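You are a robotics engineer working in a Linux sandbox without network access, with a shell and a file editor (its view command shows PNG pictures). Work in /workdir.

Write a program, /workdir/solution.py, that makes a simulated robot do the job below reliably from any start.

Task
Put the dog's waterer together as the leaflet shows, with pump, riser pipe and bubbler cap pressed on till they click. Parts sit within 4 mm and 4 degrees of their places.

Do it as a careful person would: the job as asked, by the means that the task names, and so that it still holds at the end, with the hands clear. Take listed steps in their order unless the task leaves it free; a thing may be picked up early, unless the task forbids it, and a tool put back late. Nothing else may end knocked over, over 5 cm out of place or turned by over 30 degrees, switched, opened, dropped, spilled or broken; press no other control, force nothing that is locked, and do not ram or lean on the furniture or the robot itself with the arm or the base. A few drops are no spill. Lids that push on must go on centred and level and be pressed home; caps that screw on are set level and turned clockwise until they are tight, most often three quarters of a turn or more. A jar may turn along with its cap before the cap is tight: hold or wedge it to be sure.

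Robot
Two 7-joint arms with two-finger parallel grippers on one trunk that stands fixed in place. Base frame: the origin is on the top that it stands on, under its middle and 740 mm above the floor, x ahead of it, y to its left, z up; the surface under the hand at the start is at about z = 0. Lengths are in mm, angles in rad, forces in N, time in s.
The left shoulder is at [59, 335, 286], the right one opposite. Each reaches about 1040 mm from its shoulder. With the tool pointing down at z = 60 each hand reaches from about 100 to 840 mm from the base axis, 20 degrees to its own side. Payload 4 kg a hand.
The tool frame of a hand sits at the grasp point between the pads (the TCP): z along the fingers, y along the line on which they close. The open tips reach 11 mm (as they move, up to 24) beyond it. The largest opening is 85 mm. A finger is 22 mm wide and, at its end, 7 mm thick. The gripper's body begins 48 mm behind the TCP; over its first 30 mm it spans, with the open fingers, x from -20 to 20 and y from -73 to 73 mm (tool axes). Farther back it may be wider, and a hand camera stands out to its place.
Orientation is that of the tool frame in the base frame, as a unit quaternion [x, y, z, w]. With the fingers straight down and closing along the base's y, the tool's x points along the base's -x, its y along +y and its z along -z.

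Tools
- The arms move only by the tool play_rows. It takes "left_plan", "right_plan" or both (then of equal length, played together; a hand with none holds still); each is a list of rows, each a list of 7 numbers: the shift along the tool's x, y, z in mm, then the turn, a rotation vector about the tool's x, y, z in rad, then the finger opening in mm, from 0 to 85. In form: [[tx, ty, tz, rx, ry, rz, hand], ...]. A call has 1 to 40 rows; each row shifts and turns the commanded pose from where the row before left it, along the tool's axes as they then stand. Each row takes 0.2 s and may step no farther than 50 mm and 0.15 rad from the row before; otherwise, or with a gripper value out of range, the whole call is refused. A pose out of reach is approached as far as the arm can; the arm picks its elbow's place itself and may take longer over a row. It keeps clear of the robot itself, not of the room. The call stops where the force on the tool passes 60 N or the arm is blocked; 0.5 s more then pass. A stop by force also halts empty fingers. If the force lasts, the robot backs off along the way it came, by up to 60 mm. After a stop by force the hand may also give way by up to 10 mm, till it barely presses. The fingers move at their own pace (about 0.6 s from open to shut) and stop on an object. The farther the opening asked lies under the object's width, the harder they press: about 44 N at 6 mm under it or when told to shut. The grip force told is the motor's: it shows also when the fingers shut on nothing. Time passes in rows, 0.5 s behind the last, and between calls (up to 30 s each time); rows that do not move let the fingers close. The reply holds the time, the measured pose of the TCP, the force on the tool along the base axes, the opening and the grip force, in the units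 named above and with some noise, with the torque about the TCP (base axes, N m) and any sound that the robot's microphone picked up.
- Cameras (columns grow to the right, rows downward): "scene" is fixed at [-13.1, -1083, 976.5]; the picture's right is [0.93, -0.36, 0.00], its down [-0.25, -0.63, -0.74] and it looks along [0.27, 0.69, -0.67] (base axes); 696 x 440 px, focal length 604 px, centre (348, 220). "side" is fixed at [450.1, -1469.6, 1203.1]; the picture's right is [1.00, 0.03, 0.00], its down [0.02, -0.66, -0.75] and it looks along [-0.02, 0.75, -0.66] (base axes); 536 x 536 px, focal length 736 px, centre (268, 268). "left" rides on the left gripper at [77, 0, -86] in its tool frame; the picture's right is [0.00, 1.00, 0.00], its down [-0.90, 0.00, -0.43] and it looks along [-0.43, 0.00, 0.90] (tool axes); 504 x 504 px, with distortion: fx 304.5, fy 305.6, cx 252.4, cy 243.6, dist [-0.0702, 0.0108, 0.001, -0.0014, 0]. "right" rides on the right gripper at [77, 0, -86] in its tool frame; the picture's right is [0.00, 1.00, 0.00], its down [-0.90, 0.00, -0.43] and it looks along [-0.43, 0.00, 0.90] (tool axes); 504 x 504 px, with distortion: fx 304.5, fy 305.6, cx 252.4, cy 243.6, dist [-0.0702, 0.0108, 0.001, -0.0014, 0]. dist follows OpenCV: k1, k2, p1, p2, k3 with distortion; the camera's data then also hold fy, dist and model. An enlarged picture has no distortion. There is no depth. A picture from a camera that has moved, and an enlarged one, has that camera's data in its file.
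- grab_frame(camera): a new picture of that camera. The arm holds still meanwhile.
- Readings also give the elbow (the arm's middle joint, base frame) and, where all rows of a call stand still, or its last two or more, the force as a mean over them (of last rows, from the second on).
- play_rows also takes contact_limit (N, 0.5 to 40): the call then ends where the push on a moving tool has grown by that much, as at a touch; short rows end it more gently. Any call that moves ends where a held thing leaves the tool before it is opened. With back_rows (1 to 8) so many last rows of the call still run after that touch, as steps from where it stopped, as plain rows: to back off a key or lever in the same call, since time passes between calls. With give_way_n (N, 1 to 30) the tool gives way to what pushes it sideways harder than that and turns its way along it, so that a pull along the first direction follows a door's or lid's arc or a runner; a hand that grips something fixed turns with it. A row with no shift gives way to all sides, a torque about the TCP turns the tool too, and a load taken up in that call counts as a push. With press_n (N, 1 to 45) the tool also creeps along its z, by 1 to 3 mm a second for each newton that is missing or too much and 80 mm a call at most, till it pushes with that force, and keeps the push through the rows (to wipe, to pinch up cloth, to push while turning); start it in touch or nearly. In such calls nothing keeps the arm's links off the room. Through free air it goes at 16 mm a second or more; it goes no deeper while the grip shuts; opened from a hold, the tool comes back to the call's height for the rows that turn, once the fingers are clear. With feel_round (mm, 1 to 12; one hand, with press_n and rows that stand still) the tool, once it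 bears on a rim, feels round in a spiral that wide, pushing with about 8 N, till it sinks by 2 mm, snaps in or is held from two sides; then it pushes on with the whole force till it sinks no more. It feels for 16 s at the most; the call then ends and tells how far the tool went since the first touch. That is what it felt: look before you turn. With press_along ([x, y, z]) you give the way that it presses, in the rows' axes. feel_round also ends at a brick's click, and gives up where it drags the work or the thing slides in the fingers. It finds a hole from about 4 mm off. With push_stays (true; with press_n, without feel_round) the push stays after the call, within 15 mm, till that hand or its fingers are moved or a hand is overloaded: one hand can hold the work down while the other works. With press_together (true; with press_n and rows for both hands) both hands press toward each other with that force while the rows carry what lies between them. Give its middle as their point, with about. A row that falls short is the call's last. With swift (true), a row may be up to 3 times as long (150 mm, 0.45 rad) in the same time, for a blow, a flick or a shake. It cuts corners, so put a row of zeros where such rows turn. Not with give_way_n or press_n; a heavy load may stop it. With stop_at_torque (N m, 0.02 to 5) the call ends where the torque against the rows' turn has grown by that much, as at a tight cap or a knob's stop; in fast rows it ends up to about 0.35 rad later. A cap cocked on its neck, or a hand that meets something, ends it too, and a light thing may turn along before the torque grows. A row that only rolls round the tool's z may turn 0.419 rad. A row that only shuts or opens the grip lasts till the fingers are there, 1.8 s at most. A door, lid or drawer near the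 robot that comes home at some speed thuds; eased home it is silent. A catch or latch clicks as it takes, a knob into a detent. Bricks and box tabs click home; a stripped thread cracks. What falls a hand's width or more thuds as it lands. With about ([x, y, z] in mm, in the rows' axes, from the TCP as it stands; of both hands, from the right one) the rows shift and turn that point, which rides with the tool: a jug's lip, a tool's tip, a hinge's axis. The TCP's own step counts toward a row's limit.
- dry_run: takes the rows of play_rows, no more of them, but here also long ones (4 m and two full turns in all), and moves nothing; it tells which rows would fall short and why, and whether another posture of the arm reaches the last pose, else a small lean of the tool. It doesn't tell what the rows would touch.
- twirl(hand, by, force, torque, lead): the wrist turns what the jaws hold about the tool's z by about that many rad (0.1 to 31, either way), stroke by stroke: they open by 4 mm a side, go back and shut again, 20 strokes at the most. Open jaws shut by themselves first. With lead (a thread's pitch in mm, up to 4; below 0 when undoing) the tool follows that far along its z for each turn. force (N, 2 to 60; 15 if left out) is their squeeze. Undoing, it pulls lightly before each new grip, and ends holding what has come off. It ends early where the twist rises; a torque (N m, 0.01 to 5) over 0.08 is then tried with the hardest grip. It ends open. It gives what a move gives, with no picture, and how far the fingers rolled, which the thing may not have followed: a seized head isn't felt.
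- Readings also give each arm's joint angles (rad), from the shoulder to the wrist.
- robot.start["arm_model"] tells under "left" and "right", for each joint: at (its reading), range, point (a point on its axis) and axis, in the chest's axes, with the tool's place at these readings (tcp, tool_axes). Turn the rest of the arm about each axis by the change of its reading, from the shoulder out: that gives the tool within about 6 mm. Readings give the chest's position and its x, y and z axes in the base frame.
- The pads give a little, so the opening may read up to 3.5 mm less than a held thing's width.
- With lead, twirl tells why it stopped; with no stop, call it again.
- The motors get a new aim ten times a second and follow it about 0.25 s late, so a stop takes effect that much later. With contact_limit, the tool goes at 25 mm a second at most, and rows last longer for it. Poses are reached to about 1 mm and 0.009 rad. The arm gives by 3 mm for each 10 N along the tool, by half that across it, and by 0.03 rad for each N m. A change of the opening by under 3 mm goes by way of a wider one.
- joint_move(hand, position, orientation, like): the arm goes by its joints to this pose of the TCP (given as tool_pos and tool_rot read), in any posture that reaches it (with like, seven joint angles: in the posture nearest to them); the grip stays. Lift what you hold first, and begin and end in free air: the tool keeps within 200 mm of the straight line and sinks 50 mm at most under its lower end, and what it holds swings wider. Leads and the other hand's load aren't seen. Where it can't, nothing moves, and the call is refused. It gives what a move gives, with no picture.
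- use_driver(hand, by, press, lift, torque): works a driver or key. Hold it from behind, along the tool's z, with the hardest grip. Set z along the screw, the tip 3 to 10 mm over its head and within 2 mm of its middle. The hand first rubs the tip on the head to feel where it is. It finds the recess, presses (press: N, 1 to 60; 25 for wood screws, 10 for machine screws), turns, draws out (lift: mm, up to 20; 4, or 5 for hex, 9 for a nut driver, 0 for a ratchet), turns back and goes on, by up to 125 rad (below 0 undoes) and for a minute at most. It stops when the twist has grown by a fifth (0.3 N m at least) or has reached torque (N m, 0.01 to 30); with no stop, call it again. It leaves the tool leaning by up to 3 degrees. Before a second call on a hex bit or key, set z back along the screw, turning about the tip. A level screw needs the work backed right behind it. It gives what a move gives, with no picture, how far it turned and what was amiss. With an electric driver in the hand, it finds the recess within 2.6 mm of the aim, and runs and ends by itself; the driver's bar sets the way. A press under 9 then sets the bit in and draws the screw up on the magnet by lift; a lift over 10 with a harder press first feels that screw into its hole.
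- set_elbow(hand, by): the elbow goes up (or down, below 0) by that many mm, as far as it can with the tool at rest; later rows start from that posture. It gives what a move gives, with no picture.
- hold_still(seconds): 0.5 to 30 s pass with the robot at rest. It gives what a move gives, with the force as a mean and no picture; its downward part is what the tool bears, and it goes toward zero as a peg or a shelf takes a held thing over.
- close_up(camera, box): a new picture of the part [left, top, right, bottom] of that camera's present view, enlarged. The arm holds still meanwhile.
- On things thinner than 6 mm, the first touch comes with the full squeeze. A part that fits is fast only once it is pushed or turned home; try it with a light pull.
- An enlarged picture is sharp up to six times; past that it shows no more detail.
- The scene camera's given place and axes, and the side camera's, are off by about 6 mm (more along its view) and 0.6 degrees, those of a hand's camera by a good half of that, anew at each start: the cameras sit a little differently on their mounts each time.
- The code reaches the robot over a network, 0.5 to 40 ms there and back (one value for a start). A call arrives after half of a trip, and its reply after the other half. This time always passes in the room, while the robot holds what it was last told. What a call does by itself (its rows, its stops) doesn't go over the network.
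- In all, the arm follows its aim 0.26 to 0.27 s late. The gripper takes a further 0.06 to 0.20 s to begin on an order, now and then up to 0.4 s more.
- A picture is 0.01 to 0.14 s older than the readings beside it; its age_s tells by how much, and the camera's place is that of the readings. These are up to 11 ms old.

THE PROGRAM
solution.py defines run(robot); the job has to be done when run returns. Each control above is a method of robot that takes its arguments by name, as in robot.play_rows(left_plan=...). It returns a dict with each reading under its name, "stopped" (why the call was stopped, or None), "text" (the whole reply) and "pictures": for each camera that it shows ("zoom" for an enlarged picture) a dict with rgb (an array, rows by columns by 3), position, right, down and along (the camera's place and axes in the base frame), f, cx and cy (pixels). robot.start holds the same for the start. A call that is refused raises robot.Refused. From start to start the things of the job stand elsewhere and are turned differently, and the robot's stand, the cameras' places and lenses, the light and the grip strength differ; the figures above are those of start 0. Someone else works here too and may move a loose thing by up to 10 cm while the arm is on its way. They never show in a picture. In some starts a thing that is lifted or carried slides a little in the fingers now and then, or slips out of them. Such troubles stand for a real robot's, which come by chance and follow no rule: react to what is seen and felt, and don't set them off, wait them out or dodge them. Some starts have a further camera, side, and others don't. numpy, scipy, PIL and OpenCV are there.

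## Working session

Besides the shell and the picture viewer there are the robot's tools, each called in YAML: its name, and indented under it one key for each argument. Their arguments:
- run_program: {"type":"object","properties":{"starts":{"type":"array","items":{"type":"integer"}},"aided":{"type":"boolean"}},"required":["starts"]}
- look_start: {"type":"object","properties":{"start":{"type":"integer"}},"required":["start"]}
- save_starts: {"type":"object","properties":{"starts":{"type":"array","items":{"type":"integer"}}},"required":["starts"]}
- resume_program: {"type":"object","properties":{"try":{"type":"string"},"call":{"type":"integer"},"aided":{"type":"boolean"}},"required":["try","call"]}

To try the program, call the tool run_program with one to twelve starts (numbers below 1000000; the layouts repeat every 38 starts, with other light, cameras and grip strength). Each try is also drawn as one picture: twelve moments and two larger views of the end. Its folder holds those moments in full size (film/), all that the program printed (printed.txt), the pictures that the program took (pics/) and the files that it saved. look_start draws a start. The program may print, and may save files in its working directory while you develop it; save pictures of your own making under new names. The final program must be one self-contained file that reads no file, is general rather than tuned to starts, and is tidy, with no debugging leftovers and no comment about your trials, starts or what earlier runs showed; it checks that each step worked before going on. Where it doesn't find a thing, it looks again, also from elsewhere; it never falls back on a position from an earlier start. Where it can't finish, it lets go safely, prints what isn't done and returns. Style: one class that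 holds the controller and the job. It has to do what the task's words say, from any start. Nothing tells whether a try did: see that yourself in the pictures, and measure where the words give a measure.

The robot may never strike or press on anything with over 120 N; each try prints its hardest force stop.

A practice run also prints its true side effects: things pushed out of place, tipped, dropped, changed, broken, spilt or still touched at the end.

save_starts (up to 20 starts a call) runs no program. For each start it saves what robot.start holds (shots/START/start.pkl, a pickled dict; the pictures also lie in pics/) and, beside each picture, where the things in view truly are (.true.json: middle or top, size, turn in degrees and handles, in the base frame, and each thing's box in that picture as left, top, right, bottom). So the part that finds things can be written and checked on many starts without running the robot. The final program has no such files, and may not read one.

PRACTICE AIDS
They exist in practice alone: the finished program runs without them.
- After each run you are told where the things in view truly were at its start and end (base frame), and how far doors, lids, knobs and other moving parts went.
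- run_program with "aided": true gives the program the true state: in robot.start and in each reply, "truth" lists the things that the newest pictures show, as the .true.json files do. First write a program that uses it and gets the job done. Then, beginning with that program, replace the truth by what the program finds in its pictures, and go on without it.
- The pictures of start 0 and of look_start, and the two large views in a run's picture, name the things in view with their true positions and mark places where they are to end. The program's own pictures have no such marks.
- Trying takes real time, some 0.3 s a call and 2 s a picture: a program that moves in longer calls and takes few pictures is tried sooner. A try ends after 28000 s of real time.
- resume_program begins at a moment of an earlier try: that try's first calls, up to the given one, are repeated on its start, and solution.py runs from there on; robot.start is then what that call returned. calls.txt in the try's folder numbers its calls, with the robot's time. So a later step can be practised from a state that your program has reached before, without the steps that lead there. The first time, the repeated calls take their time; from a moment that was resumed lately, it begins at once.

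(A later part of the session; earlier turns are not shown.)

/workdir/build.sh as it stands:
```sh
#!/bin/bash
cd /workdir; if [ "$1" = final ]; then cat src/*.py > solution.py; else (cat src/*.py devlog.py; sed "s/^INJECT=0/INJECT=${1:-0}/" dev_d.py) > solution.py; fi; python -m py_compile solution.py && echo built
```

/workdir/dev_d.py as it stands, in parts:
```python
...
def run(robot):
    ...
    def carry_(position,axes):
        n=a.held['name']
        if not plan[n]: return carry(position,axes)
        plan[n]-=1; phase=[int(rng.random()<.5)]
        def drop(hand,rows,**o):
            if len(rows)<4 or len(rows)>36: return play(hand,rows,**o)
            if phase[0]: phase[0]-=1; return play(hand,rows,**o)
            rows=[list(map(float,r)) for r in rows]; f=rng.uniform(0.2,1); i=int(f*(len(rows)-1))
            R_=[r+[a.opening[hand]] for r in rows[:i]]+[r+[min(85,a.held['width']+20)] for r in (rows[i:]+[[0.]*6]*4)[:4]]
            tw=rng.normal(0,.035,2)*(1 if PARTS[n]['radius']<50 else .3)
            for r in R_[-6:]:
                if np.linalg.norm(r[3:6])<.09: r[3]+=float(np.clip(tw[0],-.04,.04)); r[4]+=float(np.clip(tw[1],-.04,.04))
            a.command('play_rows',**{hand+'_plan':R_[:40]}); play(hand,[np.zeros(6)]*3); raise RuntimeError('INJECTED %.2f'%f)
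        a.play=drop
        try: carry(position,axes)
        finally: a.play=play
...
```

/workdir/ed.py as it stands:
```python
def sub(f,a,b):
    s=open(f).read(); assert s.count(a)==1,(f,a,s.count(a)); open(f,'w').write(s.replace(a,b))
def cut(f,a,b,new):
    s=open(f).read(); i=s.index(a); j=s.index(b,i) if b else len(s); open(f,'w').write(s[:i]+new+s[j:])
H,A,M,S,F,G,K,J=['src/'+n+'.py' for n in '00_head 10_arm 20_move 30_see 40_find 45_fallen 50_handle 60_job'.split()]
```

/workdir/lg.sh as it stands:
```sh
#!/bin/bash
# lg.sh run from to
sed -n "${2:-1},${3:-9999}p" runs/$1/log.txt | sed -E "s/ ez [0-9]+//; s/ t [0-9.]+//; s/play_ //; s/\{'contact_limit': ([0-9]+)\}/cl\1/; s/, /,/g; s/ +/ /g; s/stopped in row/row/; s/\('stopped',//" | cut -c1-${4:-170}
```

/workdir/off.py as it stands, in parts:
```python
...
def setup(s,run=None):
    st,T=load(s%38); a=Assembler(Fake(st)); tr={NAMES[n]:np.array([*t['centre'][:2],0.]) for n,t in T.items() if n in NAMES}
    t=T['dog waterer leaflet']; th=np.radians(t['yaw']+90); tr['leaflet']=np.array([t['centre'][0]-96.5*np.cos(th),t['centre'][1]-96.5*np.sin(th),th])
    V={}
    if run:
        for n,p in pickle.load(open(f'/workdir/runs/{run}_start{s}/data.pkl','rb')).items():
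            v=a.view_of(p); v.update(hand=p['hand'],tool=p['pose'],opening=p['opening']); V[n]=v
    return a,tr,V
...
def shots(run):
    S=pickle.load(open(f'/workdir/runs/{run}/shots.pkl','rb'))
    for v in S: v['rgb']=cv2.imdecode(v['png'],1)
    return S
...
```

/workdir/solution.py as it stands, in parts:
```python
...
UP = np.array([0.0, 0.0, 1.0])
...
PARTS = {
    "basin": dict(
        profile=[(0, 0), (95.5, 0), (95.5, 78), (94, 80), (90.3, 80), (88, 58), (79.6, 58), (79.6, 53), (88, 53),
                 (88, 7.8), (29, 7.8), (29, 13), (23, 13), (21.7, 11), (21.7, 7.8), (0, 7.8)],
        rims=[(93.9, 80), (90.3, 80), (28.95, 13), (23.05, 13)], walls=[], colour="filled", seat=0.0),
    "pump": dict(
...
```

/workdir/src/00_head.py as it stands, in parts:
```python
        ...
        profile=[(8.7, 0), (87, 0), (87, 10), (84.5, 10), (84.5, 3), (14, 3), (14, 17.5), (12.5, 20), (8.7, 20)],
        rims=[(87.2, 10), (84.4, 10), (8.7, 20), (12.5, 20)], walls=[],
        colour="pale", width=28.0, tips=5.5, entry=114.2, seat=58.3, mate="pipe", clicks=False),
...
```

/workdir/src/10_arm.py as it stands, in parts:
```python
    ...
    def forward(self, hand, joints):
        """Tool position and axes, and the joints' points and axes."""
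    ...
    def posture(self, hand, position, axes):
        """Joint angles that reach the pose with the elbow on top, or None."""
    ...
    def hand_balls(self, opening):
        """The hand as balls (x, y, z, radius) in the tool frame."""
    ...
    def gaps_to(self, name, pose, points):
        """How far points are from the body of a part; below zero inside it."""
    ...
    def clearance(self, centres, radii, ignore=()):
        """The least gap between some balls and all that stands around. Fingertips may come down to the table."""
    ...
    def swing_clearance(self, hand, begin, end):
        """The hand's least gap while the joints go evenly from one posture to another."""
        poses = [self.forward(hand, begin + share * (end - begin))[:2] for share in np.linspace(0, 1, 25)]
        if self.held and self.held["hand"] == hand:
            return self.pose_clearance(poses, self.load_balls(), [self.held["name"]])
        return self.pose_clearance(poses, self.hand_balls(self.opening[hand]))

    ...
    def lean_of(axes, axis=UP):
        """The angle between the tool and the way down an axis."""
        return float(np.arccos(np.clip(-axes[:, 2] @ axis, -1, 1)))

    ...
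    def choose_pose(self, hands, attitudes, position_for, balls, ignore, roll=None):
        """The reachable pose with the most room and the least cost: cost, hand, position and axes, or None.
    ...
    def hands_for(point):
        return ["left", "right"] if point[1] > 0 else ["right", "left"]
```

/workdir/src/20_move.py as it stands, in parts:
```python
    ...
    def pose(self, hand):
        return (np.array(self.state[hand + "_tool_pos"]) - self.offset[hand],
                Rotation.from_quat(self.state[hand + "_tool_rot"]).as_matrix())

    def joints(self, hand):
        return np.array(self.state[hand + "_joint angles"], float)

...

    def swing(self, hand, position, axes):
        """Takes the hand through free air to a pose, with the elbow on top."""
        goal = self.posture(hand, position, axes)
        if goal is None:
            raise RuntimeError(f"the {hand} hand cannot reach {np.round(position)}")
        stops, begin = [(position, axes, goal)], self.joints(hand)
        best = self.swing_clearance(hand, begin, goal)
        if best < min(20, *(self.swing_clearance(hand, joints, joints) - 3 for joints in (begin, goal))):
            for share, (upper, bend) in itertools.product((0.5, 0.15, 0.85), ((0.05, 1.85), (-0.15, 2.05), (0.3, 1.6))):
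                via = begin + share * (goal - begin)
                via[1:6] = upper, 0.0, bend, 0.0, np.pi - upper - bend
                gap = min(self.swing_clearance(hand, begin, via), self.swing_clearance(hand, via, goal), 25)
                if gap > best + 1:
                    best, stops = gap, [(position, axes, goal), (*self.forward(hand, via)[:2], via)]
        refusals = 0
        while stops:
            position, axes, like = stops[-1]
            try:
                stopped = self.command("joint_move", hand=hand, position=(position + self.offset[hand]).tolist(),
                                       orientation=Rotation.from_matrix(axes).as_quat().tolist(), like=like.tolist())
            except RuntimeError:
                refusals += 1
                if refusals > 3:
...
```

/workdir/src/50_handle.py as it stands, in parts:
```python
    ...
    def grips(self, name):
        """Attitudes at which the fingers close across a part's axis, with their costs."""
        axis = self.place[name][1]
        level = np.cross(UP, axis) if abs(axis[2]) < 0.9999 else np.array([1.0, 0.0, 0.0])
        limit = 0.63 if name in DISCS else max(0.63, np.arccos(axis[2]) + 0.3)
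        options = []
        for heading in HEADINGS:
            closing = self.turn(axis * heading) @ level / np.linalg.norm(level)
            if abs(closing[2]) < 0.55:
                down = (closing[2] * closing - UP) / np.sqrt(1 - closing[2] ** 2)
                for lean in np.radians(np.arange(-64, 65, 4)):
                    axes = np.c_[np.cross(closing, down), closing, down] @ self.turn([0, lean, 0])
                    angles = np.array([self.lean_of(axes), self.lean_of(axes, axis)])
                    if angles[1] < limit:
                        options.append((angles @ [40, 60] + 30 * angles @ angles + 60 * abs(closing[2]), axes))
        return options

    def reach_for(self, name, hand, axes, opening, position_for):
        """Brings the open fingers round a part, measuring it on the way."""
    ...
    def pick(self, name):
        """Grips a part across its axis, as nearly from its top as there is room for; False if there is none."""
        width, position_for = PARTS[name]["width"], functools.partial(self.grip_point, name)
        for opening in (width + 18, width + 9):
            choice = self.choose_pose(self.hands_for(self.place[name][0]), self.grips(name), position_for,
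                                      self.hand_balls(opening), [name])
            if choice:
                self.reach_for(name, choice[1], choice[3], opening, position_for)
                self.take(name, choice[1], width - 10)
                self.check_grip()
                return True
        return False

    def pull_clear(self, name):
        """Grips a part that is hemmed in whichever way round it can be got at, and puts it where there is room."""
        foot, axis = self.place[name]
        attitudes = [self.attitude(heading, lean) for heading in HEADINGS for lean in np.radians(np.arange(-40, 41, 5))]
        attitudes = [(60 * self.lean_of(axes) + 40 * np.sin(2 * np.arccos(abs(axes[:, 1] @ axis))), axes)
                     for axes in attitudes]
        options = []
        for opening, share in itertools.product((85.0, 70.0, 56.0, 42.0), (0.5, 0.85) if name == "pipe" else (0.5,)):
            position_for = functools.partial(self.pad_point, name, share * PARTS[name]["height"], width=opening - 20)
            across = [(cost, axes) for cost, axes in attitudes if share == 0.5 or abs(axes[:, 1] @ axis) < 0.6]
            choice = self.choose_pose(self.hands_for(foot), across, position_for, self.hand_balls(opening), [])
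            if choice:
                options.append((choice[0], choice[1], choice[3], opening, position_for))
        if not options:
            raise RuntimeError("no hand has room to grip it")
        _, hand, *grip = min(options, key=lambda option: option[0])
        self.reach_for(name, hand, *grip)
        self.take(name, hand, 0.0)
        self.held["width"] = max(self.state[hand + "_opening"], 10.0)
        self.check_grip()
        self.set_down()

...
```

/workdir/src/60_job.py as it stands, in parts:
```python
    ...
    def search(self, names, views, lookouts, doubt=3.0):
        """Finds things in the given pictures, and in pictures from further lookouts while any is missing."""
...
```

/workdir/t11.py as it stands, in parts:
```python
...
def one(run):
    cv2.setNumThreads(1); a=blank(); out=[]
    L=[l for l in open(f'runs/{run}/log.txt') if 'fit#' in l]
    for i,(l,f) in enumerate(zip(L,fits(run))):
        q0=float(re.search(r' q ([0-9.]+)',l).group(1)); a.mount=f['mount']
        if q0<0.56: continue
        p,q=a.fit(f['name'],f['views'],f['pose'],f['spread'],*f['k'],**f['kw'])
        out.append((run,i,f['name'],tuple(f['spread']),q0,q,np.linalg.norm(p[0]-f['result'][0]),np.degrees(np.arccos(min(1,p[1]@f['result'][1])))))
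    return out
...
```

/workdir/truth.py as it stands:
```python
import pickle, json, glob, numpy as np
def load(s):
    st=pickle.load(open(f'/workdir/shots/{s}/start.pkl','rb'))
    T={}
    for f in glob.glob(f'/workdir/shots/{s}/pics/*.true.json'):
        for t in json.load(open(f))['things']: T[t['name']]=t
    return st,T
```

```bash
cd /workdir && export OMP_NUM_THREADS=1 OPENBLAS_NUM_THREADS=1 && python - <<'EOF'
from ed import *
sub(H,'rims=[(87.2, 10), (84.4, 10), (8.7, 20), (12.5, 20)]','rims=[(87.2, 10), (8.7, 20), (12.5, 20)]')
cut(M,'    def swing(self','        refusals = 0','''    def route(self, hand, position, axes):
        """The least gap on the best way through free air to a pose, and the postures to pass on it."""
        goal = self.posture(hand, position, axes)
        if goal is None:
            raise RuntimeError(f"the {hand} hand cannot reach {np.round(position)}")
        begin, goal = tuple(self.joints(hand)), tuple(goal)

        @functools.cache
        def gap_on(first, second):
            return self.swing_clearance(hand, np.array(first), np.array(second))

        enough = min(20, gap_on(begin, begin) - 3, gap_on(goal, goal) - 3)
        if gap_on(begin, goal) >= enough:
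            return max(gap_on(begin, goal), 0), []
        vias = []
        for share, (upper, bend) in itertools.product((0.5, 0.15, 0.85), ((0.05, 1.85), (-0.15, 2.05), (0.3, 1.6))):
            swing, *_, roll = np.array(begin) * (1 - share) + np.array(goal) * share
            vias.append((swing, upper, 0.0, bend, 0.0, np.pi - upper - bend, roll))
        first, last = (self.posture(hand, point + 90 * UP, attitude)
                       for point, attitude in (self.pose(hand), (position, axes)))
        ways = []
        for stops in itertools.product((None, first), (None, *vias), (None, last)):
            stops = [tuple(stop) for stop in stops if stop is not None]
            ways.append((min(enough, *map(gap_on, [begin, *stops], [*stops, goal])), stops))
        gap, stops = max(ways, key=lambda way: way[0] - len(way[1]))
        return gap - min(enough, 0), [np.array(stop) for stop in stops]

    def swing(self, hand, position, axes):
        """Takes the hand through free air to a pose, with the elbow on top."""
        gap, vias = self.route(hand, position, axes)
        if gap < -6:
            raise RuntimeError(f"the {hand} hand has no free way to {np.round(position)}")
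        stops = [(position, axes, self.posture(hand, position, axes))]
        stops += [(*self.forward(hand, via)[:2], via) for via in reversed(vias)]
''')
sub(K,'''            if choice:
                choices.append((choice[0] + 0.5 * penalty''','''            if choice and self.route(hand, choice[2] + 100 * UP, choice[3])[0] >= 0:
                choices.append((choice[0] + 0.5 * penalty''')
cut(K,'''        options = []
        for opening, share in''','''        if not options:''','''        options = []
        for opening, share in itertools.product((85.0, 74.0, 63.0, 52.0, 41.0), (0.5, 0.85) if name == "pipe" else (0.5,)):
            position_for = functools.partial(self.pad_point, name, share * PARTS[name]["height"], width=opening - 15)
            balls, snug = self.hand_balls(opening), []
            for cost, axes in attitudes:
                gaps = self.gaps_to(name, (foot, axis), position_for(axes) + balls[:, :3] @ axes.T) - balls[:, 3]
                if all(2 < gaps[side * balls[:, 1] > 0].min() < 12 for side in (-1, 1)):
                    snug.append((cost, axes))
            choice = self.choose_pose(self.hands_for(foot), snug, position_for,
                                      np.r_[balls, self.hand_balls(opening - 18)], [name])
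            if choice:
                options.append((choice[0], choice[1], choice[3], opening, position_for))
''')
EOF
cat t7.py | head -30; (time python kin2.py basin 0 42 | grep -v "^True.*worst (-\?[0-2]\.\|^True.*worst ([0-9]") 2>&1 | grep -v "^$\|user\|sys"
```

```text
from off import *
import re,sys
mounts=pickle.load(open('b_out.pkl','rb'))[0]
for r,a,tr,vs in surveys():
    if sys.argv[1:] and not any(x in r for x in sys.argv[1:]): continue
    t=time.time(); maps=[a.colour_map(v) for v in vs]; t1=time.time()-t
    ok=a.find_leaflet(maps); out=[r,'leaf',ok and (a.leaflet-tr['leaflet']).round(2)]
    maps=[a.without_leaflet(m) for m in maps]; p=a.find('basin',maps,[],10); out+=['basin',p and (p[0]-tr['basin'])[:2].round()]
    a.place['basin']=(tr['basin'],UP)
    if r.startswith('009'):
        for h in SIDE: a.mount[h]=mounts[int(r[4:]),h]
    else:
        for h,m in re.findall(r'mount (\w+) \[([^\]]*)\]',open(f'runs/{r}/log.txt').read()): a.mount[h]=np.array(m.split(),float)*[1,1,1,1e-3,1e-3,1e-3]
    maps=[a.without_leaflet(a.colour_map(v)) for v in vs]; known=['basin']
    for n in ('tray','dish','filter','ring','cap','pump','pipe'):
        p=a.find(n,maps,known)
        if p: a.place[n]=p; known.append(n)
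        out+=[n,p and round(float(np.linalg.norm(p[0]-tr[n])),1)]
    print(*out,'t',round(t1,1),round(time.time()-t,1))
False 1 pipe [246.0, -24.0] r47 [94.5, 94.0] leans [] worst (99, '') [] The pipe: no hand has room to grip it. 17s
False 6 ring [420.0, 60.0] r60 [0, 0] leans [] worst (99, '') [] The ring: no hand has room to grip it. 17s
False 8 pipe [246.0, 37.0] r61 [94.5, 94.0] leans [] worst (99, '') [] The pipe: no hand has room to grip it. 17s
False 15 pipe [344.0, 31.0] r62 [94.5, 94.0] leans [] worst (99, '') [] The pipe: no hand has room to grip it. 14s
False 20 ring [348.0, -103.0] r59 [0, 0] leans [] worst (99, '') [] The ring: no hand has room to grip it. 16s
False 29 pipe [291.0, 2.0] r69 [94.5, 94.0] leans [] worst (99, '') [] The pipe: no hand has room to grip it. 14s
False 34 ring [336.0, -26.0] r59 [0, 0] leans [] worst (99, '') [] The ring: no hand has room to grip it. 15s
False 35 pump [368.0, -95.0] r58 [90, 90] leans [] worst (99, '') [] The pump: no hand has room to grip it. 8s
34 42
real	4m35.460s
```

```bash
cd /workdir && export OMP_NUM_THREADS=1 OPENBLAS_NUM_THREADS=1 && (time python t9.py) 2>&1 | awk '/BAD|tray|real/'
```

```text
4 tray ok e[-0.3 -0.8 -0.5] tilt 2/0 q 0.68 t 5 14
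11 tray ok e[0.3 0.2 0.3] tilt 20/20 q 0.90 t 4 5
16 tray ok e[-0.2 -0.7  0.8] tilt 0/0 q 0.96 t 4 5
25 tray ok e[-0.3  0.9  1.2] tilt 0/0 q 0.88 t 4 5
27 tray ok e[ 0.4 -0.1  0.9] tilt 0/0 q 0.87 t 4 5
30 pipe BAD e[-1.5  0.4  3.9] tilt 87/94 q 0.50 t 6 14
31 tray ok e[ 0.4 -0.   1. ] tilt 0/0 q 0.95 t 4 6
33 tray ok e[ 0.6 -0.1  0.7] tilt 0/0 q 0.94 t 4 6
34 tray ok e[-0.1  0.1  0.4] tilt 18/18 q 0.96 t 5 6
35 filter BAD e[2.6 3.8 1.2] tilt 10/17 q 0.28 t 5 12
44 tray ok e[ 0.3 -0.4  1.6] tilt 14/13 q 0.86 t 4 6
48 tray ok e[-0.3 -0.6 -0.8] tilt 3/2 q 0.71 t 4 18
real	4m11.166s
```

```bash
cd /workdir && export OMP_NUM_THREADS=1 OPENBLAS_NUM_THREADS=1 && python - <<'EOF'
from ed import *
sub('dev_d.py',"plan[n]-=1; phase=[int(rng.random()<.5)]","plan[n]-=1; phase=[1]")
sub('dev_d.py',"f=rng.uniform(0.2,1)","f=rng.uniform(0.55,1)")
EOF
./build.sh 0.4
```

```text
built
```

run_program:
  starts: [33,34,35,36,37,25,26,28]
  aided: true

```text
start 33: the program ran to its end; ended at 729 s after 470 calls; force stops 0; side effects: none; picture: runs/022_start33/film.png
truly, at the start (base frame, mm): waterer basin middle [403.0, -120.0, 40.0], turned -97.0 degrees; foam ring middle [554.0, -449.0, 12.0], turned -75.0 degrees; filter tray middle [171.0, 121.0, 10.0], turned -76.0 degrees; carbon filter middle [394.0, 231.0, 9.0], turned -110.0 degrees; drinking dish middle [300.0, -563.0, 12.0], turned 66.0 degrees; waterer pump middle [469.0, -300.0, 21.0], turned 27.0 degrees; riser pipe middle [248.0, -368.0, 38.0], turned 40.0 degrees; bubbler cap middle [537.0, -535.0, 13.0], turned 114.0 degrees; dog waterer leaflet middle [647.0, -64.0, 133.0], turned -86.0 degrees
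truly, at the end (base frame, mm): waterer basin middle [403.0, -120.0, 40.0], turned -97.0 degrees; foam ring middle [402.0, -120.0, 25.0], turned -10.0 degrees; filter tray middle [404.0, -119.0, 68.0], turned -66.0 degrees; carbon filter middle [403.0, -119.0, 70.0], turned -176.0 degrees; drinking dish middle [402.0, -119.0, 86.0], turned 141.0 degrees; waterer pump middle [403.0, -120.0, 29.0], turned 63.0 degrees; riser pipe middle [403.0, -120.0, 76.0], turned 97.0 degrees; bubbler cap middle [403.0, -120.0, 115.0], turned 164.0 degrees
The pump: the right  7 (right hand): the held thing left the tool; the commanded
  pump found ([464, -302, 21], 0) true ([465, -302, 21], 0) calls 56 71
The pipe: INJECTED 0.57.
  pipe found ([346, -286, 9], 94) true ([346, -286, 9], 94) calls 154 169
The filter: INJECTED 0.89.
  filter found ([400, 41, 49], 32) true ([400, 41, 49], 32) calls 269 297
The dish: it is not between the fingers.
  dish found ([302, -565, 12], 0) true ([302, -565, 12], 0) calls 339 354
The dish: the right  9 (right hand): the held thing left the tool; the commanded
  dish found ([304, -566, 12], 0) true ([303, -566, 12], 0) calls 369 384
The dish: the right  8 (right hand): the held thing left the tool; the commanded
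  dish found ([304, -566, 12], 0) true ([304, -566, 12], 0) calls 398 413
The waterer is put together.
sn sn sn calls 470

start 34: the program ran to its end; ended at 404 s after 250 calls; force stops 0; side effects: none; picture: runs/022_start34/film.png
truly, at the start (base frame, mm): waterer basin middle [360.0, -80.0, 40.0], turned -18.0 degrees; foam ring middle [464.0, -570.0, 12.0], turned -155.0 degrees; filter tray middle [401.0, 149.0, 10.0], turned -90.0 degrees; carbon filter middle [444.0, 369.0, 9.0], turned -159.0 degrees; drinking dish middle [318.0, -320.0, 12.0], turned 176.0 degrees; waterer pump middle [487.0, -246.0, 21.0], turned 134.0 degrees; riser pipe middle [507.0, -339.0, 38.0], turned 62.0 degrees; bubbler cap middle [520.0, -476.0, 13.0], turned -83.0 degrees; dog waterer leaflet middle [667.0, -88.0, 133.0], turned -88.0 degrees
truly, at the end (base frame, mm): waterer basin middle [360.0, -80.0, 40.0], turned -18.0 degrees; foam ring middle [360.0, -80.0, 25.0], turned -85.0 degrees; filter tray middle [361.0, -80.0, 68.0], turned -120.0 degrees; carbon filter middle [361.0, -80.0, 70.0], turned 141.0 degrees; drinking dish middle [359.0, -80.0, 86.0], turned -144.0 degrees; waterer pump middle [360.0, -80.0, 29.0], turned 164.0 degrees; riser pipe middle [360.0, -80.0, 76.0], turned 101.0 degrees; bubbler cap middle [360.0, -80.0, 115.0], turned -23.0 degrees
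The waterer is put together.
sn sn sn calls 250

start 35: the program ran to its end; ended at 567 s after 327 calls; force stops 0; side effects: none; picture: runs/022_start35/film.png
truly, at the start (base frame, mm): waterer basin middle [389.0, -41.0, 40.0], turned -91.0 degrees; foam ring middle [574.0, -281.0, 12.0], turned 23.0 degrees; filter tray middle [315.0, 236.0, 10.0], turned -89.0 degrees; carbon filter middle [507.0, 401.0, 9.0], turned 4.0 degrees; drinking dish middle [280.0, -279.0, 12.0], turned -68.0 degrees; waterer pump middle [526.0, -370.0, 21.0], turned 152.0 degrees; riser pipe middle [505.0, -183.0, 38.0], turned 104.0 degrees; bubbler cap middle [500.0, -498.0, 13.0], turned -25.0 degrees; dog waterer leaflet middle [645.0, 46.0, 133.0], turned -91.0 degrees
truly, at the end (base frame, mm): waterer basin middle [389.0, -41.0, 40.0], turned -91.0 degrees; foam ring middle [389.0, -40.0, 25.0], turned 63.0 degrees; filter tray middle [387.0, -41.0, 68.0], turned -119.0 degrees; carbon filter middle [387.0, -41.0, 70.0], turned -68.0 degrees; drinking dish middle [390.0, -40.0, 86.0], turned -38.0 degrees; waterer pump middle [389.0, -41.0, 29.0], turned -158.0 degrees; riser pipe middle [389.0, -41.0, 76.0], turned 125.0 degrees; bubbler cap middle [389.0, -41.0, 115.0], turned 35.0 degrees
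The filter: INJECTED 0.87.
  filter found ([471, 112, 9], 0) true ([471, 112, 9], 0) calls 171 235
The waterer is put together.
sn sn sn calls 327

start 36: the program ran to its end; ended at 762 s after 484 calls; force stops 0; side effects: none; picture: runs/022_start36/film.png
truly, at the start (base frame, mm): waterer basin middle [374.0, -59.0, 40.0], turned -113.0 degrees; foam ring middle [398.0, -512.0, 12.0], turned -173.0 degrees; filter tray middle [214.0, 188.0, 10.0], turned -86.0 degrees; carbon filter middle [539.0, 420.0, 9.0], turned -46.0 degrees; drinking dish middle [312.0, -300.0, 12.0], turned 2.0 degrees; waterer pump middle [478.0, -269.0, 21.0], turned 3.0 degrees; riser pipe middle [475.0, -417.0, 38.0], turned -43.0 degrees; bubbler cap middle [163.0, -352.0, 13.0], turned 19.0 degrees; dog waterer leaflet middle [654.0, 39.0, 133.0], turned -93.0 degrees
truly, at the end (base frame, mm): waterer basin middle [374.0, -59.0, 40.0], turned -113.0 degrees; foam ring middle [373.0, -59.0, 25.0], turned -102.0 degrees; filter tray middle [374.0, -58.0, 68.0], turned -96.0 degrees; carbon filter middle [373.0, -58.0, 70.0], turned -105.0 degrees; drinking dish middle [375.0, -57.0, 86.0], turned 32.0 degrees; waterer pump middle [374.0, -59.0, 29.0], turned 32.0 degrees; riser pipe middle [374.0, -59.0, 76.0], turned -41.0 degrees; bubbler cap middle [374.0, -59.0, 115.0], turned 13.0 degrees
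The pipe: INJECTED 0.74.
  pipe found ([396, -201, 10], 94) true ([396, -201, 9], 94) calls 120 157
The tray: it does not go home.
  tray found ([371, 161, 10], 0) true ([370, 161, 10], 0) calls 306 321
The cap: INJECTED 0.61.
  cap found ([297, -230, 13], 0) true ([297, -230, 13], 0) calls 430 446
The waterer is put together.
sn th sn sn calls 484

start 37: the program ran to its end; ended at 973 s after 609 calls; force stops 0; side effects: none; picture: runs/022_start37/film.png
truly, at the start (base frame, mm): waterer basin middle [280.0, -147.0, 40.0], turned 71.0 degrees; foam ring middle [421.0, -402.0, 12.0], turned 100.0 degrees; filter tray middle [173.0, 123.0, 10.0], turned -70.0 degrees; carbon filter middle [486.0, 222.0, 9.0], turned -86.0 degrees; drinking dish middle [256.0, -441.0, 12.0], turned 85.0 degrees; waterer pump middle [439.0, -673.0, 21.0], turned -5.0 degrees; riser pipe middle [300.0, -632.0, 38.0], turned -125.0 degrees; bubbler cap middle [549.0, -398.0, 13.0], turned 171.0 degrees; dog waterer leaflet middle [562.0, -111.0, 133.0], turned -88.0 degrees
truly, at the end (base frame, mm): waterer basin middle [280.0, -147.0, 40.0], turned 71.0 degrees; foam ring middle [280.0, -147.0, 25.0], turned -16.0 degrees; filter tray middle [280.0, -148.0, 68.0], turned -71.0 degrees; carbon filter middle [280.0, -149.0, 70.0], turned -136.0 degrees; drinking dish middle [282.0, -147.0, 86.0], turned 155.0 degrees; waterer pump middle [280.0, -147.0, 29.0], turned 74.0 degrees; riser pipe middle [280.0, -147.0, 76.0], turned -158.0 degrees; bubbler cap middle [280.0, -147.0, 115.0], turned -139.0 degrees; dog waterer leaflet middle [567.0, -112.0, 133.0], turned -88.0 degrees
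The ring: INJECTED 0.57.
  ring found ([422, -315, 12], 0) true ([423, -315, 12], 180) calls 90 141
The pipe: INJECTED 0.60.
  pipe found ([369, -240, 9], 94) true ([370, -240, 9], 94) calls 193 219
The pipe: the fingers met something on their way.
  pipe found ([369, -240, 9], 94) true ([370, -240, 9], 94) calls 227 242
The pipe: the fingers met something on their way.
  pipe found ([369, -240, 9], 95) true ([370, -240, 9], 94) calls 250 265
The pipe: the fingers met something on their way.
  pipe found ([369, -240, 10], 95) true ([370, -240, 9], 94) calls 273 288
The pipe: the fingers met something on their way.
  pipe found ([369, -240, 10], 94) true ([370, -240, 9], 94) calls 296 311
The pipe: it is not between the fingers.
  pipe found ([363, -238, 9], 94) true ([363, -238, 9], 94) calls 323 349
The pipe: it is not where it was seen.
  pipe found ([359, -237, 10], 94) true ([359, -237, 9], 94) calls 359 385
  pipe found ([452, -480, 9], 94) true ([452, -481, 9], 94) calls 408 423
The waterer is put together.
sn th sn sn calls 609

start 25: the program ran to its end; ended at 656 s after 393 calls; force stops 0; side effects: none; picture: runs/022_start25/film.png
truly, at the start (base frame, mm): waterer basin middle [276.0, -73.0, 40.0], turned -102.0 degrees; foam ring middle [490.0, -342.0, 12.0], turned -143.0 degrees; filter tray middle [129.0, 154.0, 10.0], turned 94.0 degrees; carbon filter middle [379.0, 257.0, 9.0], turned -16.0 degrees; drinking dish middle [290.0, -315.0, 12.0], turned 79.0 degrees; waterer pump middle [178.0, -525.0, 21.0], turned -138.0 degrees; riser pipe middle [330.0, -558.0, 38.0], turned 114.0 degrees; bubbler cap middle [444.0, -514.0, 13.0], turned -17.0 degrees; dog waterer leaflet middle [606.0, -37.0, 133.0], turned -92.0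 degrees
truly, at the end (base frame, mm): waterer basin middle [276.0, -73.0, 40.0], turned -102.0 degrees; foam ring middle [276.0, -73.0, 25.0], turned -93.0 degrees; filter tray middle [278.0, -73.0, 68.0], turned 94.0 degrees; carbon filter middle [278.0, -73.0, 70.0], turned -66.0 degrees; drinking dish middle [276.0, -72.0, 86.0], turned 117.0 degrees; waterer pump middle [276.0, -73.0, 29.0], turned -27.0 degrees; riser pipe middle [276.0, -73.0, 76.0], turned -155.0 degrees; bubbler cap middle [276.0, -73.0, 115.0], turned 63.0 degrees
The pipe: INJECTED 0.63.
  pipe found ([444, -179, 9], 94) true ([444, -178, 9], 94) calls 119 170
  pipe found ([490, -369, 38], 0) true ([490, -369, 38], 0) calls 190 205
The pipe: it is not between the fingers.
  pipe found ([483, -330, 38], 0) true ([483, -329, 38], 0) calls 222 237
The waterer is put together.
sn th th sn sn calls 393

start 26: the program ran to its end; ended at 616 s after 251 calls; force stops 0; side effects: none; picture: runs/022_start26/film.png
truly, at the start (base frame, mm): waterer basin middle [350.0, -30.0, 40.0], turned -90.0 degrees; foam ring middle [236.0, -489.0, 12.0], turned -16.0 degrees; filter tray middle [433.0, 187.0, 10.0], turned -100.0 degrees; carbon filter middle [568.0, 421.0, 9.0], turned 150.0 degrees; drinking dish middle [221.0, -254.0, 12.0], turned -1.0 degrees; waterer pump middle [419.0, -387.0, 21.0], turned -145.0 degrees; riser pipe middle [524.0, -341.0, 38.0], turned -115.0 degrees; bubbler cap middle [597.0, -261.0, 13.0], turned 173.0 degrees; dog waterer leaflet middle [662.0, 40.0, 133.0], turned -91.0 degrees
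truly, at the end (base frame, mm): waterer basin middle [350.0, -30.0, 40.0], turned -90.0 degrees; foam ring middle [236.0, -489.0, 12.0], turned -16.0 degrees; filter tray middle [433.0, 187.0, 10.0], turned -100.0 degrees; drinking dish middle [221.0, -254.0, 12.0], turned -1.0 degrees; waterer pump middle [313.0, 23.0, 29.0], turned -102.0 degrees; riser pipe middle [524.0, -341.0, 38.0], turned -115.0 degrees; bubbler cap middle [597.0, -261.0, 13.0], turned 173.0 degrees
The pump: INJECTED 0.84.
  pump found ([313, 23, 30], 0) true ([313, 23, 29], 0) calls 57 73
The pump: no hand has room to grip it.
  pump found ([313, 23, 29], 1) true ([313, 23, 29], 0) calls 74 89
The pump: no hand has room to grip it.
  pump found ([313, 23, 29], 0) true ([313, 23, 29], 0) calls 90 105
The pump: no hand has room to grip it.
  pump found ([313, 22, 29], 0) true ([313, 23, 29], 0) calls 106 121
The pump: no hand has room to grip it.
  pump found ([313, 22, 29], 0) true ([313, 23, 29], 0) calls 122 137
The pump: no hand has room to grip it.
  pump found ([313, 23, 29], 0) true ([313, 23, 29], 0) calls 138 153
The pump: no hand has room to grip it.
  pump found ([313, 22, 30], 0) true ([313, 23, 29], 0) calls 154 169
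The pump: no hand has room to grip it.
  pump found ([313, 23, 29], 0) true ([313, 23, 29], 0) calls 170 185
The pump: no hand has room to grip it.
  pump found ([313, 22, 29], 0) true ([313, 23, 29], 0) calls 186 201
The pump: no hand has room to grip it.
  pump found ([313, 23, 29], 0) true ([313, 23, 29], 0) calls 202 217
The pump: no hand has room to grip it.
  pump found ([313, 23, 29], 0) true ([313, 23, 29], 0) calls 218 233
The pump: no hand has room to grip it.
  pump found ([313, 22, 30], 0) true ([313, 23, 29], 0) calls 234 249
Stopped: the pump would not go in.
Not put in: pump, ring, pipe, tray, filter, dish, cap.
 calls 251

start 28: the program ran to its end; ended at 703 s after 419 calls; force stops 0; side effects: none; picture: runs/022_start28/film.png
truly, at the start (base frame, mm): waterer basin middle [238.0, -75.0, 40.0], turned -95.0 degrees; foam ring middle [313.0, -510.0, 12.0], turned -131.0 degrees; filter tray middle [186.0, 144.0, 10.0], turned -87.0 degrees; carbon filter middle [462.0, 301.0, 9.0], turned 74.0 degrees; drinking dish middle [251.0, -323.0, 12.0], turned -75.0 degrees; waterer pump middle [217.0, -546.0, 21.0], turned 31.0 degrees; riser pipe middle [502.0, -474.0, 38.0], turned 91.0 degrees; bubbler cap middle [450.0, -335.0, 13.0], turned -112.0 degrees; dog waterer leaflet middle [534.0, -54.0, 133.0], turned -80.0 degrees
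truly, at the end (base frame, mm): waterer basin middle [238.0, -75.0, 40.0], turned -95.0 degrees; foam ring middle [237.0, -75.0, 25.0], turned -41.0 degrees; filter tray middle [239.0, -75.0, 68.0], turned -102.0 degrees; carbon filter middle [239.0, -75.0, 70.0], turned 15.0 degrees; drinking dish middle [237.0, -76.0, 86.0], turned -15.0 degrees; waterer pump middle [238.0, -75.0, 29.0], turned 141.0 degrees; riser pipe middle [238.0, -75.0, 76.0], turned 161.0 degrees; bubbler cap middle [238.0, -75.0, 115.0], turned 72.0 degrees; dog waterer leaflet middle [534.0, -54.0, 133.0], turned -80.0 degrees
The tray: INJECTED 0.60.
  tray found ([188, 99, 10], 0) true ([188, 100, 10], 0) calls 153 170
The filter: the left  9 (left hand): the held thing left the tool; the commanded
  filter found ([461, 300, 9], 0) true ([461, 301, 9], 0) calls 214 229
The cap: INJECTED 0.57.
  cap found ([386, -68, 12], 180) true ([386, -68, 13], 180) calls 305 320
  cap found ([286, 121, 18], 56) true ([286, 121, 18], 56) calls 345 361
The waterer is put together.
sn sn th sn calls 419
```

```bash
cd /workdir && n=$(grep -n "===== tray" runs/022_start36/log.txt | cut -d: -f1); ./lg.sh 022_start36 $((n+6)) $((n+45)) 130; n=$(grep -n "not go home" runs/022_start36/log.txt | cut -d: -f1); sed -n "$n,\$p" runs/022_start36/log.txt | grep -E "fit#|contact" | head -14 | cut -c1-150
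```

```text
224 l 8 cl5 [218.3,188.1,30.7] F [-0.1,0.2,0.6] op 46.5 0.1 
 fit#21 tray left mid [213.97 187.94 10. ] moved [-0.05 0.09 0. ] tilt 0.0 q 0.91 true [214.0,188.0,10.0] tilt 0
227 l 1 [215.7,187.9,30.9] F [0.2,-0.1,0.5] op 46.5 0.0 
228 l 1 [215.9,187.8,30.9] F [-0.3,-0.7,-0.5] op 46.5 0.0 
229 l 1 [214.0,186.7,29.6] F [0.1,0.5,0.1] op 46.5 0.0 
230 l 1 [215.1,185.6,31.1] F [0.4,-0.3,-0.5] op 46.5 0.1 
231 l 2 [214.6,186.6,30.9] F [0.17,0.15,0.15] op 27.3 31.3 
232 l 9 [216.9,188.7,160.6] F [0.3,0.0,-0.7] op 27.3 31.5 
233 l 14 [344.8,-53.0,161.7] F [-0.3,0.2,-0.6] op 27.3 30.9 
 fit#22 tray left mid [342.08 -51.75 138.85] moved [-2.23 -1.75 -1.94] tilt 1.0 q 0.83 true [345.0,-53.0,141.0] tilt 1
 fit#23 basin left mid [373.77 -59.03 40. ] moved [-0.14 -0.34 0. ] tilt 0.0 q 0.67 true [374.0,-59.0,40.0] tilt 0
238 l 4 [376.6,-59.6,162.9] F [-0.5,-0.2,-0.6] op 27.3 31.5 
239 l 2 cl4 [375.9,-59.0,153.4] F [-0.7,0.4,-0.4] op 27.3 31.6 
240 l 1 [376.0,-59.0,153.7] F [-0.2,0.3,0.0] op 27.3 31.6 
241 l 5 [376.0,-58.9,153.4] F [-0.03,-0.05,-0.88] op 27.3 31.6 
242 l 22 cl3 [375.9,-58.8,140.4] F [0.0,0.4,-0.3] op 27.3 31.7 ['row 6 (left hand): TOUCH; the')]
243 l 5 [376.0,-58.8,140.4] F [-0.81,0.9,-0.43] op 27.3 32.1 
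244 l 5 [375.8,-59.0,139.3] F [-0.58,0.46,0.37] op 27.3 31.6 
245 l 5 [376.0,-59.2,138.0] F [-0.39,0.02,-0.02] op 27.3 31.4 
246 l 5 [376.0,-59.2,137.9] F [-0.15,0.09,-0.2] op 27.3 32.0 
247 l 5 [375.8,-58.8,135.8] F [-0.29,-0.38,0.02] op 27.3 31.9 
248 l 17 cl3 [375.0,-59.1,134.1] F [1.3,-0.7,-0.1] op 27.3 31.2 ['row 3 (left hand): TOUCH; the')]
249 l 5 [375.2,-59.2,134.3] F [0.22,-0.1,-0.73] op 27.3 31.6 
250 l 5 [375.4,-59.2,133.2] F [0.12,0.08,-0.64] op 27.3 31.9 
251 l 5 [375.9,-58.9,132.0] F [-1.08,-0.62,-0.21] op 27.3 31.8 
252 l 5 [375.9,-58.8,130.8] F [-0.82,-0.33,0.11] op 27.3 32.1 
253 l 15 cl3 [373.4,-59.7,89.0] F [-0.5,-0.1,0.7] op 27.3 31.5 ['row 15 (left hand): TOUCH; th')]
254 l 6 [374.4,-58.8,162.5] F [0.1,-0.2,-2.0] op 27.3 31.6 
255 l 2 [344.9,-51.6,161.1] F [-0.3,0.5,-0.7] op 27.3 31.3 
 fit#24 tray left mid [342.13 -50.55 138.21] moved [-0.43 0.3 0.36] tilt 2.7 q 0.86 true [345.0,-51.0,140.0] tilt 1
 fit#25 basin left mid [374.12 -58.99 40. ] moved [ 0.21 -0.31 0. ] tilt 0.0 q 0.71 true [374.0,-59.0,40.0] tilt 0
260 l 4 [375.8,-58.6,161.0] F [0.4,-1.1,-1.2] op 27.3 31.2 
261 l 2 cl4 [376.9,-60.0,152.7] F [-0.6,0.5,-0.5] op 27.3 31.9 
262 l 1 [376.4,-59.2,152.4] F [-0.2,0.8,-1.3] op 27.3 31.5 
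263 l 1 [376.9,-60.2,152.4] F [0.0,0.1,-0.3] op 27.3 31.6 
264 l 1 [375.4,-59.9,153.9] F [0.3,0.9,-0.8] op 27.3 31.4 
265 l 5 [375.6,-59.8,154.1] F [-0.09,-0.15,-0.8] op 27.3 31.6 
266 l 23 cl3 [375.2,-58.6,139.2] F [-0.9,0.3,-1.4] op 27.3 31.7 ['row 7 (left hand): TOUCH; the')]
267 l 5 [375.1,-58.8,139.7] F [-0.41,0.28,-1.29] op 27.3 31.7 
268 l 5 [375.2,-59.1,138.8] F [-0.73,2.45,0.58] op 27.3 32.1 
    fit#28 tray left mid [341.55 -49.76 169.76] moved [ 2.08 -0.64  2.49] tilt 3.6 q 0.86 true [342.0, -50.0, 169.0] tilt 4
303 play_ l 12 {'contact_limit': 3} t 490.5 [369.5, 161.0, 30.7] F [-0.4, -0.2, 0.6] op 27.3 31.3 ez 627 [('stopped', 'stopped in row 12 (left hand): 
    fit#29 tray left mid [370.41 160.92  10.  ] moved [-0.1  -0.26  0.  ] tilt 0.0 q 0.81 true [370.0, 161.0, 10.0] tilt 0
327 play_ l 9 {'contact_limit': 5} t 530.5 [368.6, 159.8, 26.5] F [-0.1, 0.8, 0.1] op 46.2 0.0 ez 629 
    fit#30 tray left mid [370.27 160.87  10.  ] moved [-0.13 -0.05  0.  ] tilt 0.0 q 0.93 true [370.0, 161.0, 10.0] tilt 0
    fit#31 tray left mid [347.83 -77.5  140.86] moved [0.11 0.34 0.66] tilt 0.6 q 0.83 true [348.0, -78.0, 140.0] tilt 0
    fit#32 basin left mid [373.37 -57.83  40.  ] moved [-0.54  0.85  0.  ] tilt 0.0 q 0.94 true [374.0, -59.0, 40.0] tilt 0
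340 play_ l 3 {'contact_limit': 4} t 545.7 [373.8, -58.3, 147.4] F [0.1, 0.1, -1.4] op 27.1 31.9 ez 632 
345 play_ l 22 {'contact_limit': 3} t 554.7 [373.2, -58.6, 86.8] F [0.3, 0.9, 1.5] op 27.1 31.8 ez 608 [('stopped', 'stopped in row 22 (left hand): TO
    fit#33 tray left mid [373.75 -57.86  69.04] moved [-0.14 -0.05  0.74] tilt 0.1 q 0.85 true [374.0, -58.0, 68.0] tilt 0
    fit#34 filter left mid [539.   419.75   9.  ] moved [3.42 4.81 0.  ] tilt 0.0 q 1.0 true [539.0, 420.0, 9.0] tilt 0
356 play_ l 7 {'contact_limit': 5} t 576.0 [536.9, 419.4, 31.6] F [0.2, -0.4, -0.2] op 58.4 0.1 ez 588 
    fit#35 filter left mid [538.87 419.76   9.  ] moved [-0.13  0.01  0.  ] tilt 0.0 q 0.98 true [539.0, 420.0, 9.0] tilt 0
    fit#36 filter left mid [377.62 -26.69 138.82] moved [-0.88 -0.7   0.32] tilt 0.3 q 0.96 true [378.0, -27.0, 139.0] tilt 0
```

```bash
cd /workdir && n=$(grep -n "met something" runs/022_start37/log.txt | head -1 | cut -d: -f1); ./lg.sh 022_start37 $((n-8)) $((n+3)) 150; grep -n "identify pipe" runs/022_start37/log.txt | cut -c1-120 | head -5; grep -c . runs/022_start37/log.txt; awk '/ F \[/{match($0,/F \[[^]]*\]/); s=substr($0,RSTART+3,RLENGTH-4); split(s,a,","); if (a[1]^2+a[2]^2>9) print}' runs/022_start37/log.txt | cut -c1-140 | head
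```

```text
 shot 17
 identify pipe 0.89 (array([ 369.47,-239.88, 9.25]),array([ 0.4 , 0.91,-0.07]))
PRINT pipe found ([369,-240,9],94) true ([370,-240,9],94) calls 193 219
220 joint r 1 [428.3,-241.2,111.8] F [0.4,-0.4,0.1] op 85.3 0.0 
221 r 2 [428.4,-241.2,111.8] F [0.05,-0.07,0.15] op 32.3 0.0 
 fit#25 pipe right mid [ 369.05 -239.5 9.25] moved [-0.41 0.38 0. ] tilt 94.1 q 0.98 true [370.0,-240.0,9.0] tilt 94
224 r 1 [421.6,-236.5,98.3] F [0.0,-0.3,-0.2] op 32.3 0.1 
225 r 16 cl5 [389.2,-222.0,32.9] F [0.6,0.5,0.9] op 32.3 0.0 ['row 16 (right hand): TOUCH; t')]
PRINT The pipe: the fingers met something on their way.
226 r 10 [389.6,-223.3,187.4] F [0.0,-0.8,0.9] op 32.3 0.1 
227 r 2 [389.4,-223.5,186.9] F [-0.07,0.2,0.02] op 85.2 0.1 
RECOVER pipe [370.0,-240.0,9.0] 94
174:    identify pipe 0.28 (array([ 291.52, -202.26,   83.51]), array([-0.19,  0.95,  0.23]))
180:    identify pipe 0.89 (array([ 369.47, -239.88,    9.25]), array([ 0.4 ,  0.91, -0.07]))
198:    identify pipe 0.89 (array([ 369.32, -239.78,    9.15]), array([ 0.4 ,  0.91, -0.07]))
216:    identify pipe 0.73 (array([ 369.26, -240.08,    9.32]), array([ 0.4 ,  0.91, -0.09]))
234:    identify pipe 0.86 (array([ 369.47, -239.76,    9.67]), array([ 0.4 ,  0.91, -0.08]))
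495
167 play_ r 5  t 302.7 [278.6, -146.0, 43.5] F [1.24, -2.95, -0.09] op 57.5 20.4 ez 656 
562 play_ r 5  t 907.1 [283.1, -144.5, 138.6] F [-2.36, -1.99, -1.6] op 33.4 23.6 ez 688 
```

```bash
cd /workdir && export OMP_NUM_THREADS=1 OPENBLAS_NUM_THREADS=1 && cat > gapat.py <<'EOF'
# gapat.py run call hand opening : nearest things to the hand at a logged call
from off import *
import sys,re
run,call,hand,op=sys.argv[1],sys.argv[2],sys.argv[3],float(sys.argv[4])
txt=open(f'runs/{run}/full.txt').read(); blk=txt[txt.index(f'\n{call} ')+1:][:2500]
g=lambda k: np.array(eval(re.search(k+r': (\[.*?\])',blk)[1]))
p,R=g(hand+'_tool_pos'),Rotation.from_quat(g(hand+'_tool_rot')).as_matrix()
a,tr,_=setup(int(run.split('start')[1])); S=shots(run)
L=[int(l.split()[1]) for l in open(f'runs/{run}/log.txt').read().split(f'\n{call} ')[0].splitlines() if l.startswith('    shot')]
s=S[L[-1]]; b=a.hand_balls(op); c=p+b[:,:3]@R.T
print('pose',p,'lean',np.degrees(a.lean_of(R)).round(),'x',R[:,0],'y',R[:,1],'leaf',s['leaflet'],tr['leaflet'],'elbow',g(hand+'_elbow'),'joints',g(hand+'_joint angles'),'M',g(hand+'_moment'))
for n,pl in [*s['place'].items(),('leaflet',None)]:
    if pl is None: a.place={}; a.leaflet=tr['leaflet']; a.walls=np.array([2000,2000.]); d=np.array([a.clearance(c[i:i+1]+[0,0,0],b[i:i+1,3]) for i in range(len(b))])
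    else: d=a.gaps_to(n,pl,c)-b[:,3]
    if d.min()<40: print(n,d.min().round(1),b[d.argmin()],c[d.argmin()])
EOF
python gapat.py 022_start37 225 right 32; grep -n "TOUCH\|changed by\|stopped" runs/022_start37/log.txt | sed -n 3,12p | cut -c1-130; ls runs/022_start37/film | head -20
```

```text
pose [ 389.2 -222.    32.9] lean 40.0 x [-0.18 -0.9   0.41] y [-0.78  0.38  0.5 ] leaf [ 464.67 -112.75    0.03] [ 465.56 -114.37    0.03] elbow [ 391.7 -213.4  515.2] joints [ 0.35  0.99  0.02  1.49  0.01  1.36 -2.22] M [ 0.01  0.02 -0.01]
basin 4.5 [  0.   29.  -26.7  18. ] [ 382.59 -204.8    67.75]
leaflet 8.3 [  0. -54. -62.  19.] [ 468.54 -228.17   53.57]
145:172 play_ r 3 {'contact_limit': 3} t 310.0 [278.1, -147.2, 38.4] F [1.5, 0.3, 0.3] op 57.5 20.8 ez 652 [('stopped', 'stopped i
186:225 play_ r 16 {'contact_limit': 5} t 391.5 [389.2, -222.0, 32.9] F [0.6, 0.5, 0.9] op 32.3 0.0 ez 515 [('stopped', 'stopped i
204:248 play_ r 17 {'contact_limit': 5} t 424.2 [389.4, -222.2, 33.0] F [0.5, -0.6, 0.3] op 32.3 0.1 ez 527 [('stopped', 'stopped 
222:271 play_ r 17 {'contact_limit': 5} t 469.3 [387.6, -220.5, 32.9] F [0.1, -0.2, 0.8] op 31.5 0.0 ez 527 [('stopped', 'stopped 
240:294 play_ r 17 {'contact_limit': 5} t 502.9 [388.8, -219.8, 33.1] F [0.6, 0.3, 1.0] op 31.3 0.0 ez 517 [('stopped', 'stopped i
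258:317 play_ r 16 {'contact_limit': 5} t 536.2 [386.7, -222.6, 32.9] F [0.6, 0.1, 0.6] op 32.6 0.0 ez 531 [('stopped', 'stopped i
260:320 play_ r 2  t 539.4 [388.2, -222.1, 35.3] F [0.52, -0.05, 4.09] op 4.1 0.0 ez 533 [('stopped', 'stopped in row 2 (right han
320:405 play_ r 13 {'contact_limit': 3} t 675.8 [449.5, -479.4, 18.7] F [-0.3, 0.5, -0.2] op 77.6 23.9 ez 607 [('stopped', 'stoppe
345:440 play_ r 12 {'contact_limit': 3} t 732.4 [432.3, -528.6, 63.0] F [0.1, -0.6, 0.4] op 13.7 22.1 ez 520 [('stopped', 'stopped
400:503 play_ l 22 {'contact_limit': 3} t 822.8 [280.0, -149.4, 87.9] F [-1.4, -0.3, 3.4] op 27.6 20.2 ez 589 [('stopped', 'stoppe
00_0s.png
01_54s.png
02_86s.png
03_144s.png
04_200s.png
05_283s.png
06_392s.png
07_462s.png
08_574s.png
09_757s.png
10_839s.png
11_973s.png
```

```bash
cd /workdir && export OMP_NUM_THREADS=1 OPENBLAS_NUM_THREADS=1 && python - <<'EOF'
import pickle
S=pickle.load(open('runs/022_start37/shots.pkl','rb'))
print([(i,s['truth']['leaflet']['centre'][0]) for i,s in enumerate(S) if 'leaflet' in s['truth']])
EOF
grep -n "shot\|PRINT" runs/022_start37/log.txt | tr '\n' ' ' | sed 's/  */ /g' | cut -c1-1800
```

```text
[(0, 562.0), (1, 562.0), (2, 562.0), (3, 562.0), (4, 562.0), (5, 562.0), (6, 562.0), (7, 562.0), (8, 562.0), (9, 562.0), (10, 562.0), (11, 562.0), (12, 562.0), (13, 562.0), (14, 562.0), (15, 562.0), (16, 562.0), (17, 562.0), (18, 566.0), (19, 566.0), (20, 566.0), (21, 566.0), (22, 566.0), (23, 566.0), (24, 566.0), (25, 566.0), (26, 566.0), (27, 567.0), (28, 567.0), (29, 567.0), (30, 567.0), (31, 567.0), (32, 567.0), (33, 567.0), (34, 567.0), (35, 567.0), (36, 567.0), (37, 567.0), (38, 567.0), (39, 567.0), (40, 567.0), (41, 567.0), (42, 567.0)]
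7: shot 0 8: shot 1 9: shot 2 74:PRINT The ring: INJECTED 0.57. 80: shot 3 83: shot 4 85: shot 5 96: shot 6 98: shot 7 102: shot 8 104: shot 9 107: shot 10 110: shot 11 112: shot 12 114:PRINT ring found ([422, -315, 12], 0) true ([423, -315, 12], 180) calls 90 141 162:PRINT The pipe: INJECTED 0.60. 168: shot 13 171: shot 14 173: shot 15 177: shot 16 179: shot 17 181:PRINT pipe found ([369, -240, 9], 94) true ([370, -240, 9], 94) calls 193 219 187:PRINT The pipe: the fingers met something on their way. 192: shot 18 195: shot 19 197: shot 20 199:PRINT pipe found ([369, -240, 9], 94) true ([370, -240, 9], 94) calls 227 242 205:PRINT The pipe: the fingers met something on their way. 210: shot 21 213: shot 22 215: shot 23 217:PRINT pipe found ([369, -240, 9], 95) true ([370, -240, 9], 94) calls 250 265 223:PRINT The pipe: the fingers met something on their way. 228: shot 24 231: shot 25 233: shot 26 235:PRINT pipe found ([369, -240, 10], 95) true ([370, -240, 9], 94) calls 273 288 241:PRINT The pipe: the fingers met something on their way. 246: shot 27 249: shot 28 251: shot 29 253:PRINT pipe found ([369, -240, 10], 94) true ([370, -240, 9], 94) calls 296 311 261:PRINT The pipe: it is not between the fingers. 267: shot 30 270: shot 31 272: shot 32 276: shot 33 278: shot 34 280:PRINT pipe found ([363, -238, 9], 94) true ([363, -238, 9], 94) calls 323 349 287:PRINT The pipe: it is not where it was seen. 292: shot 35 295: shot 36 297: shot 37 301: shot 38 303: shot 39 305:PRINT pipe found ([359, -237, 10], 94) true ([359, -237, 9], 94) calls 359 385 326: shot 40 329: shot 41 331: shot 42 333:PRINT pipe found ([452, -480, 9], 94) true ([452, -481, 9], 94) calls 408 423 494:PRINT The waterer is put together. 495:PRINT sn th sn sn calls 609 
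```

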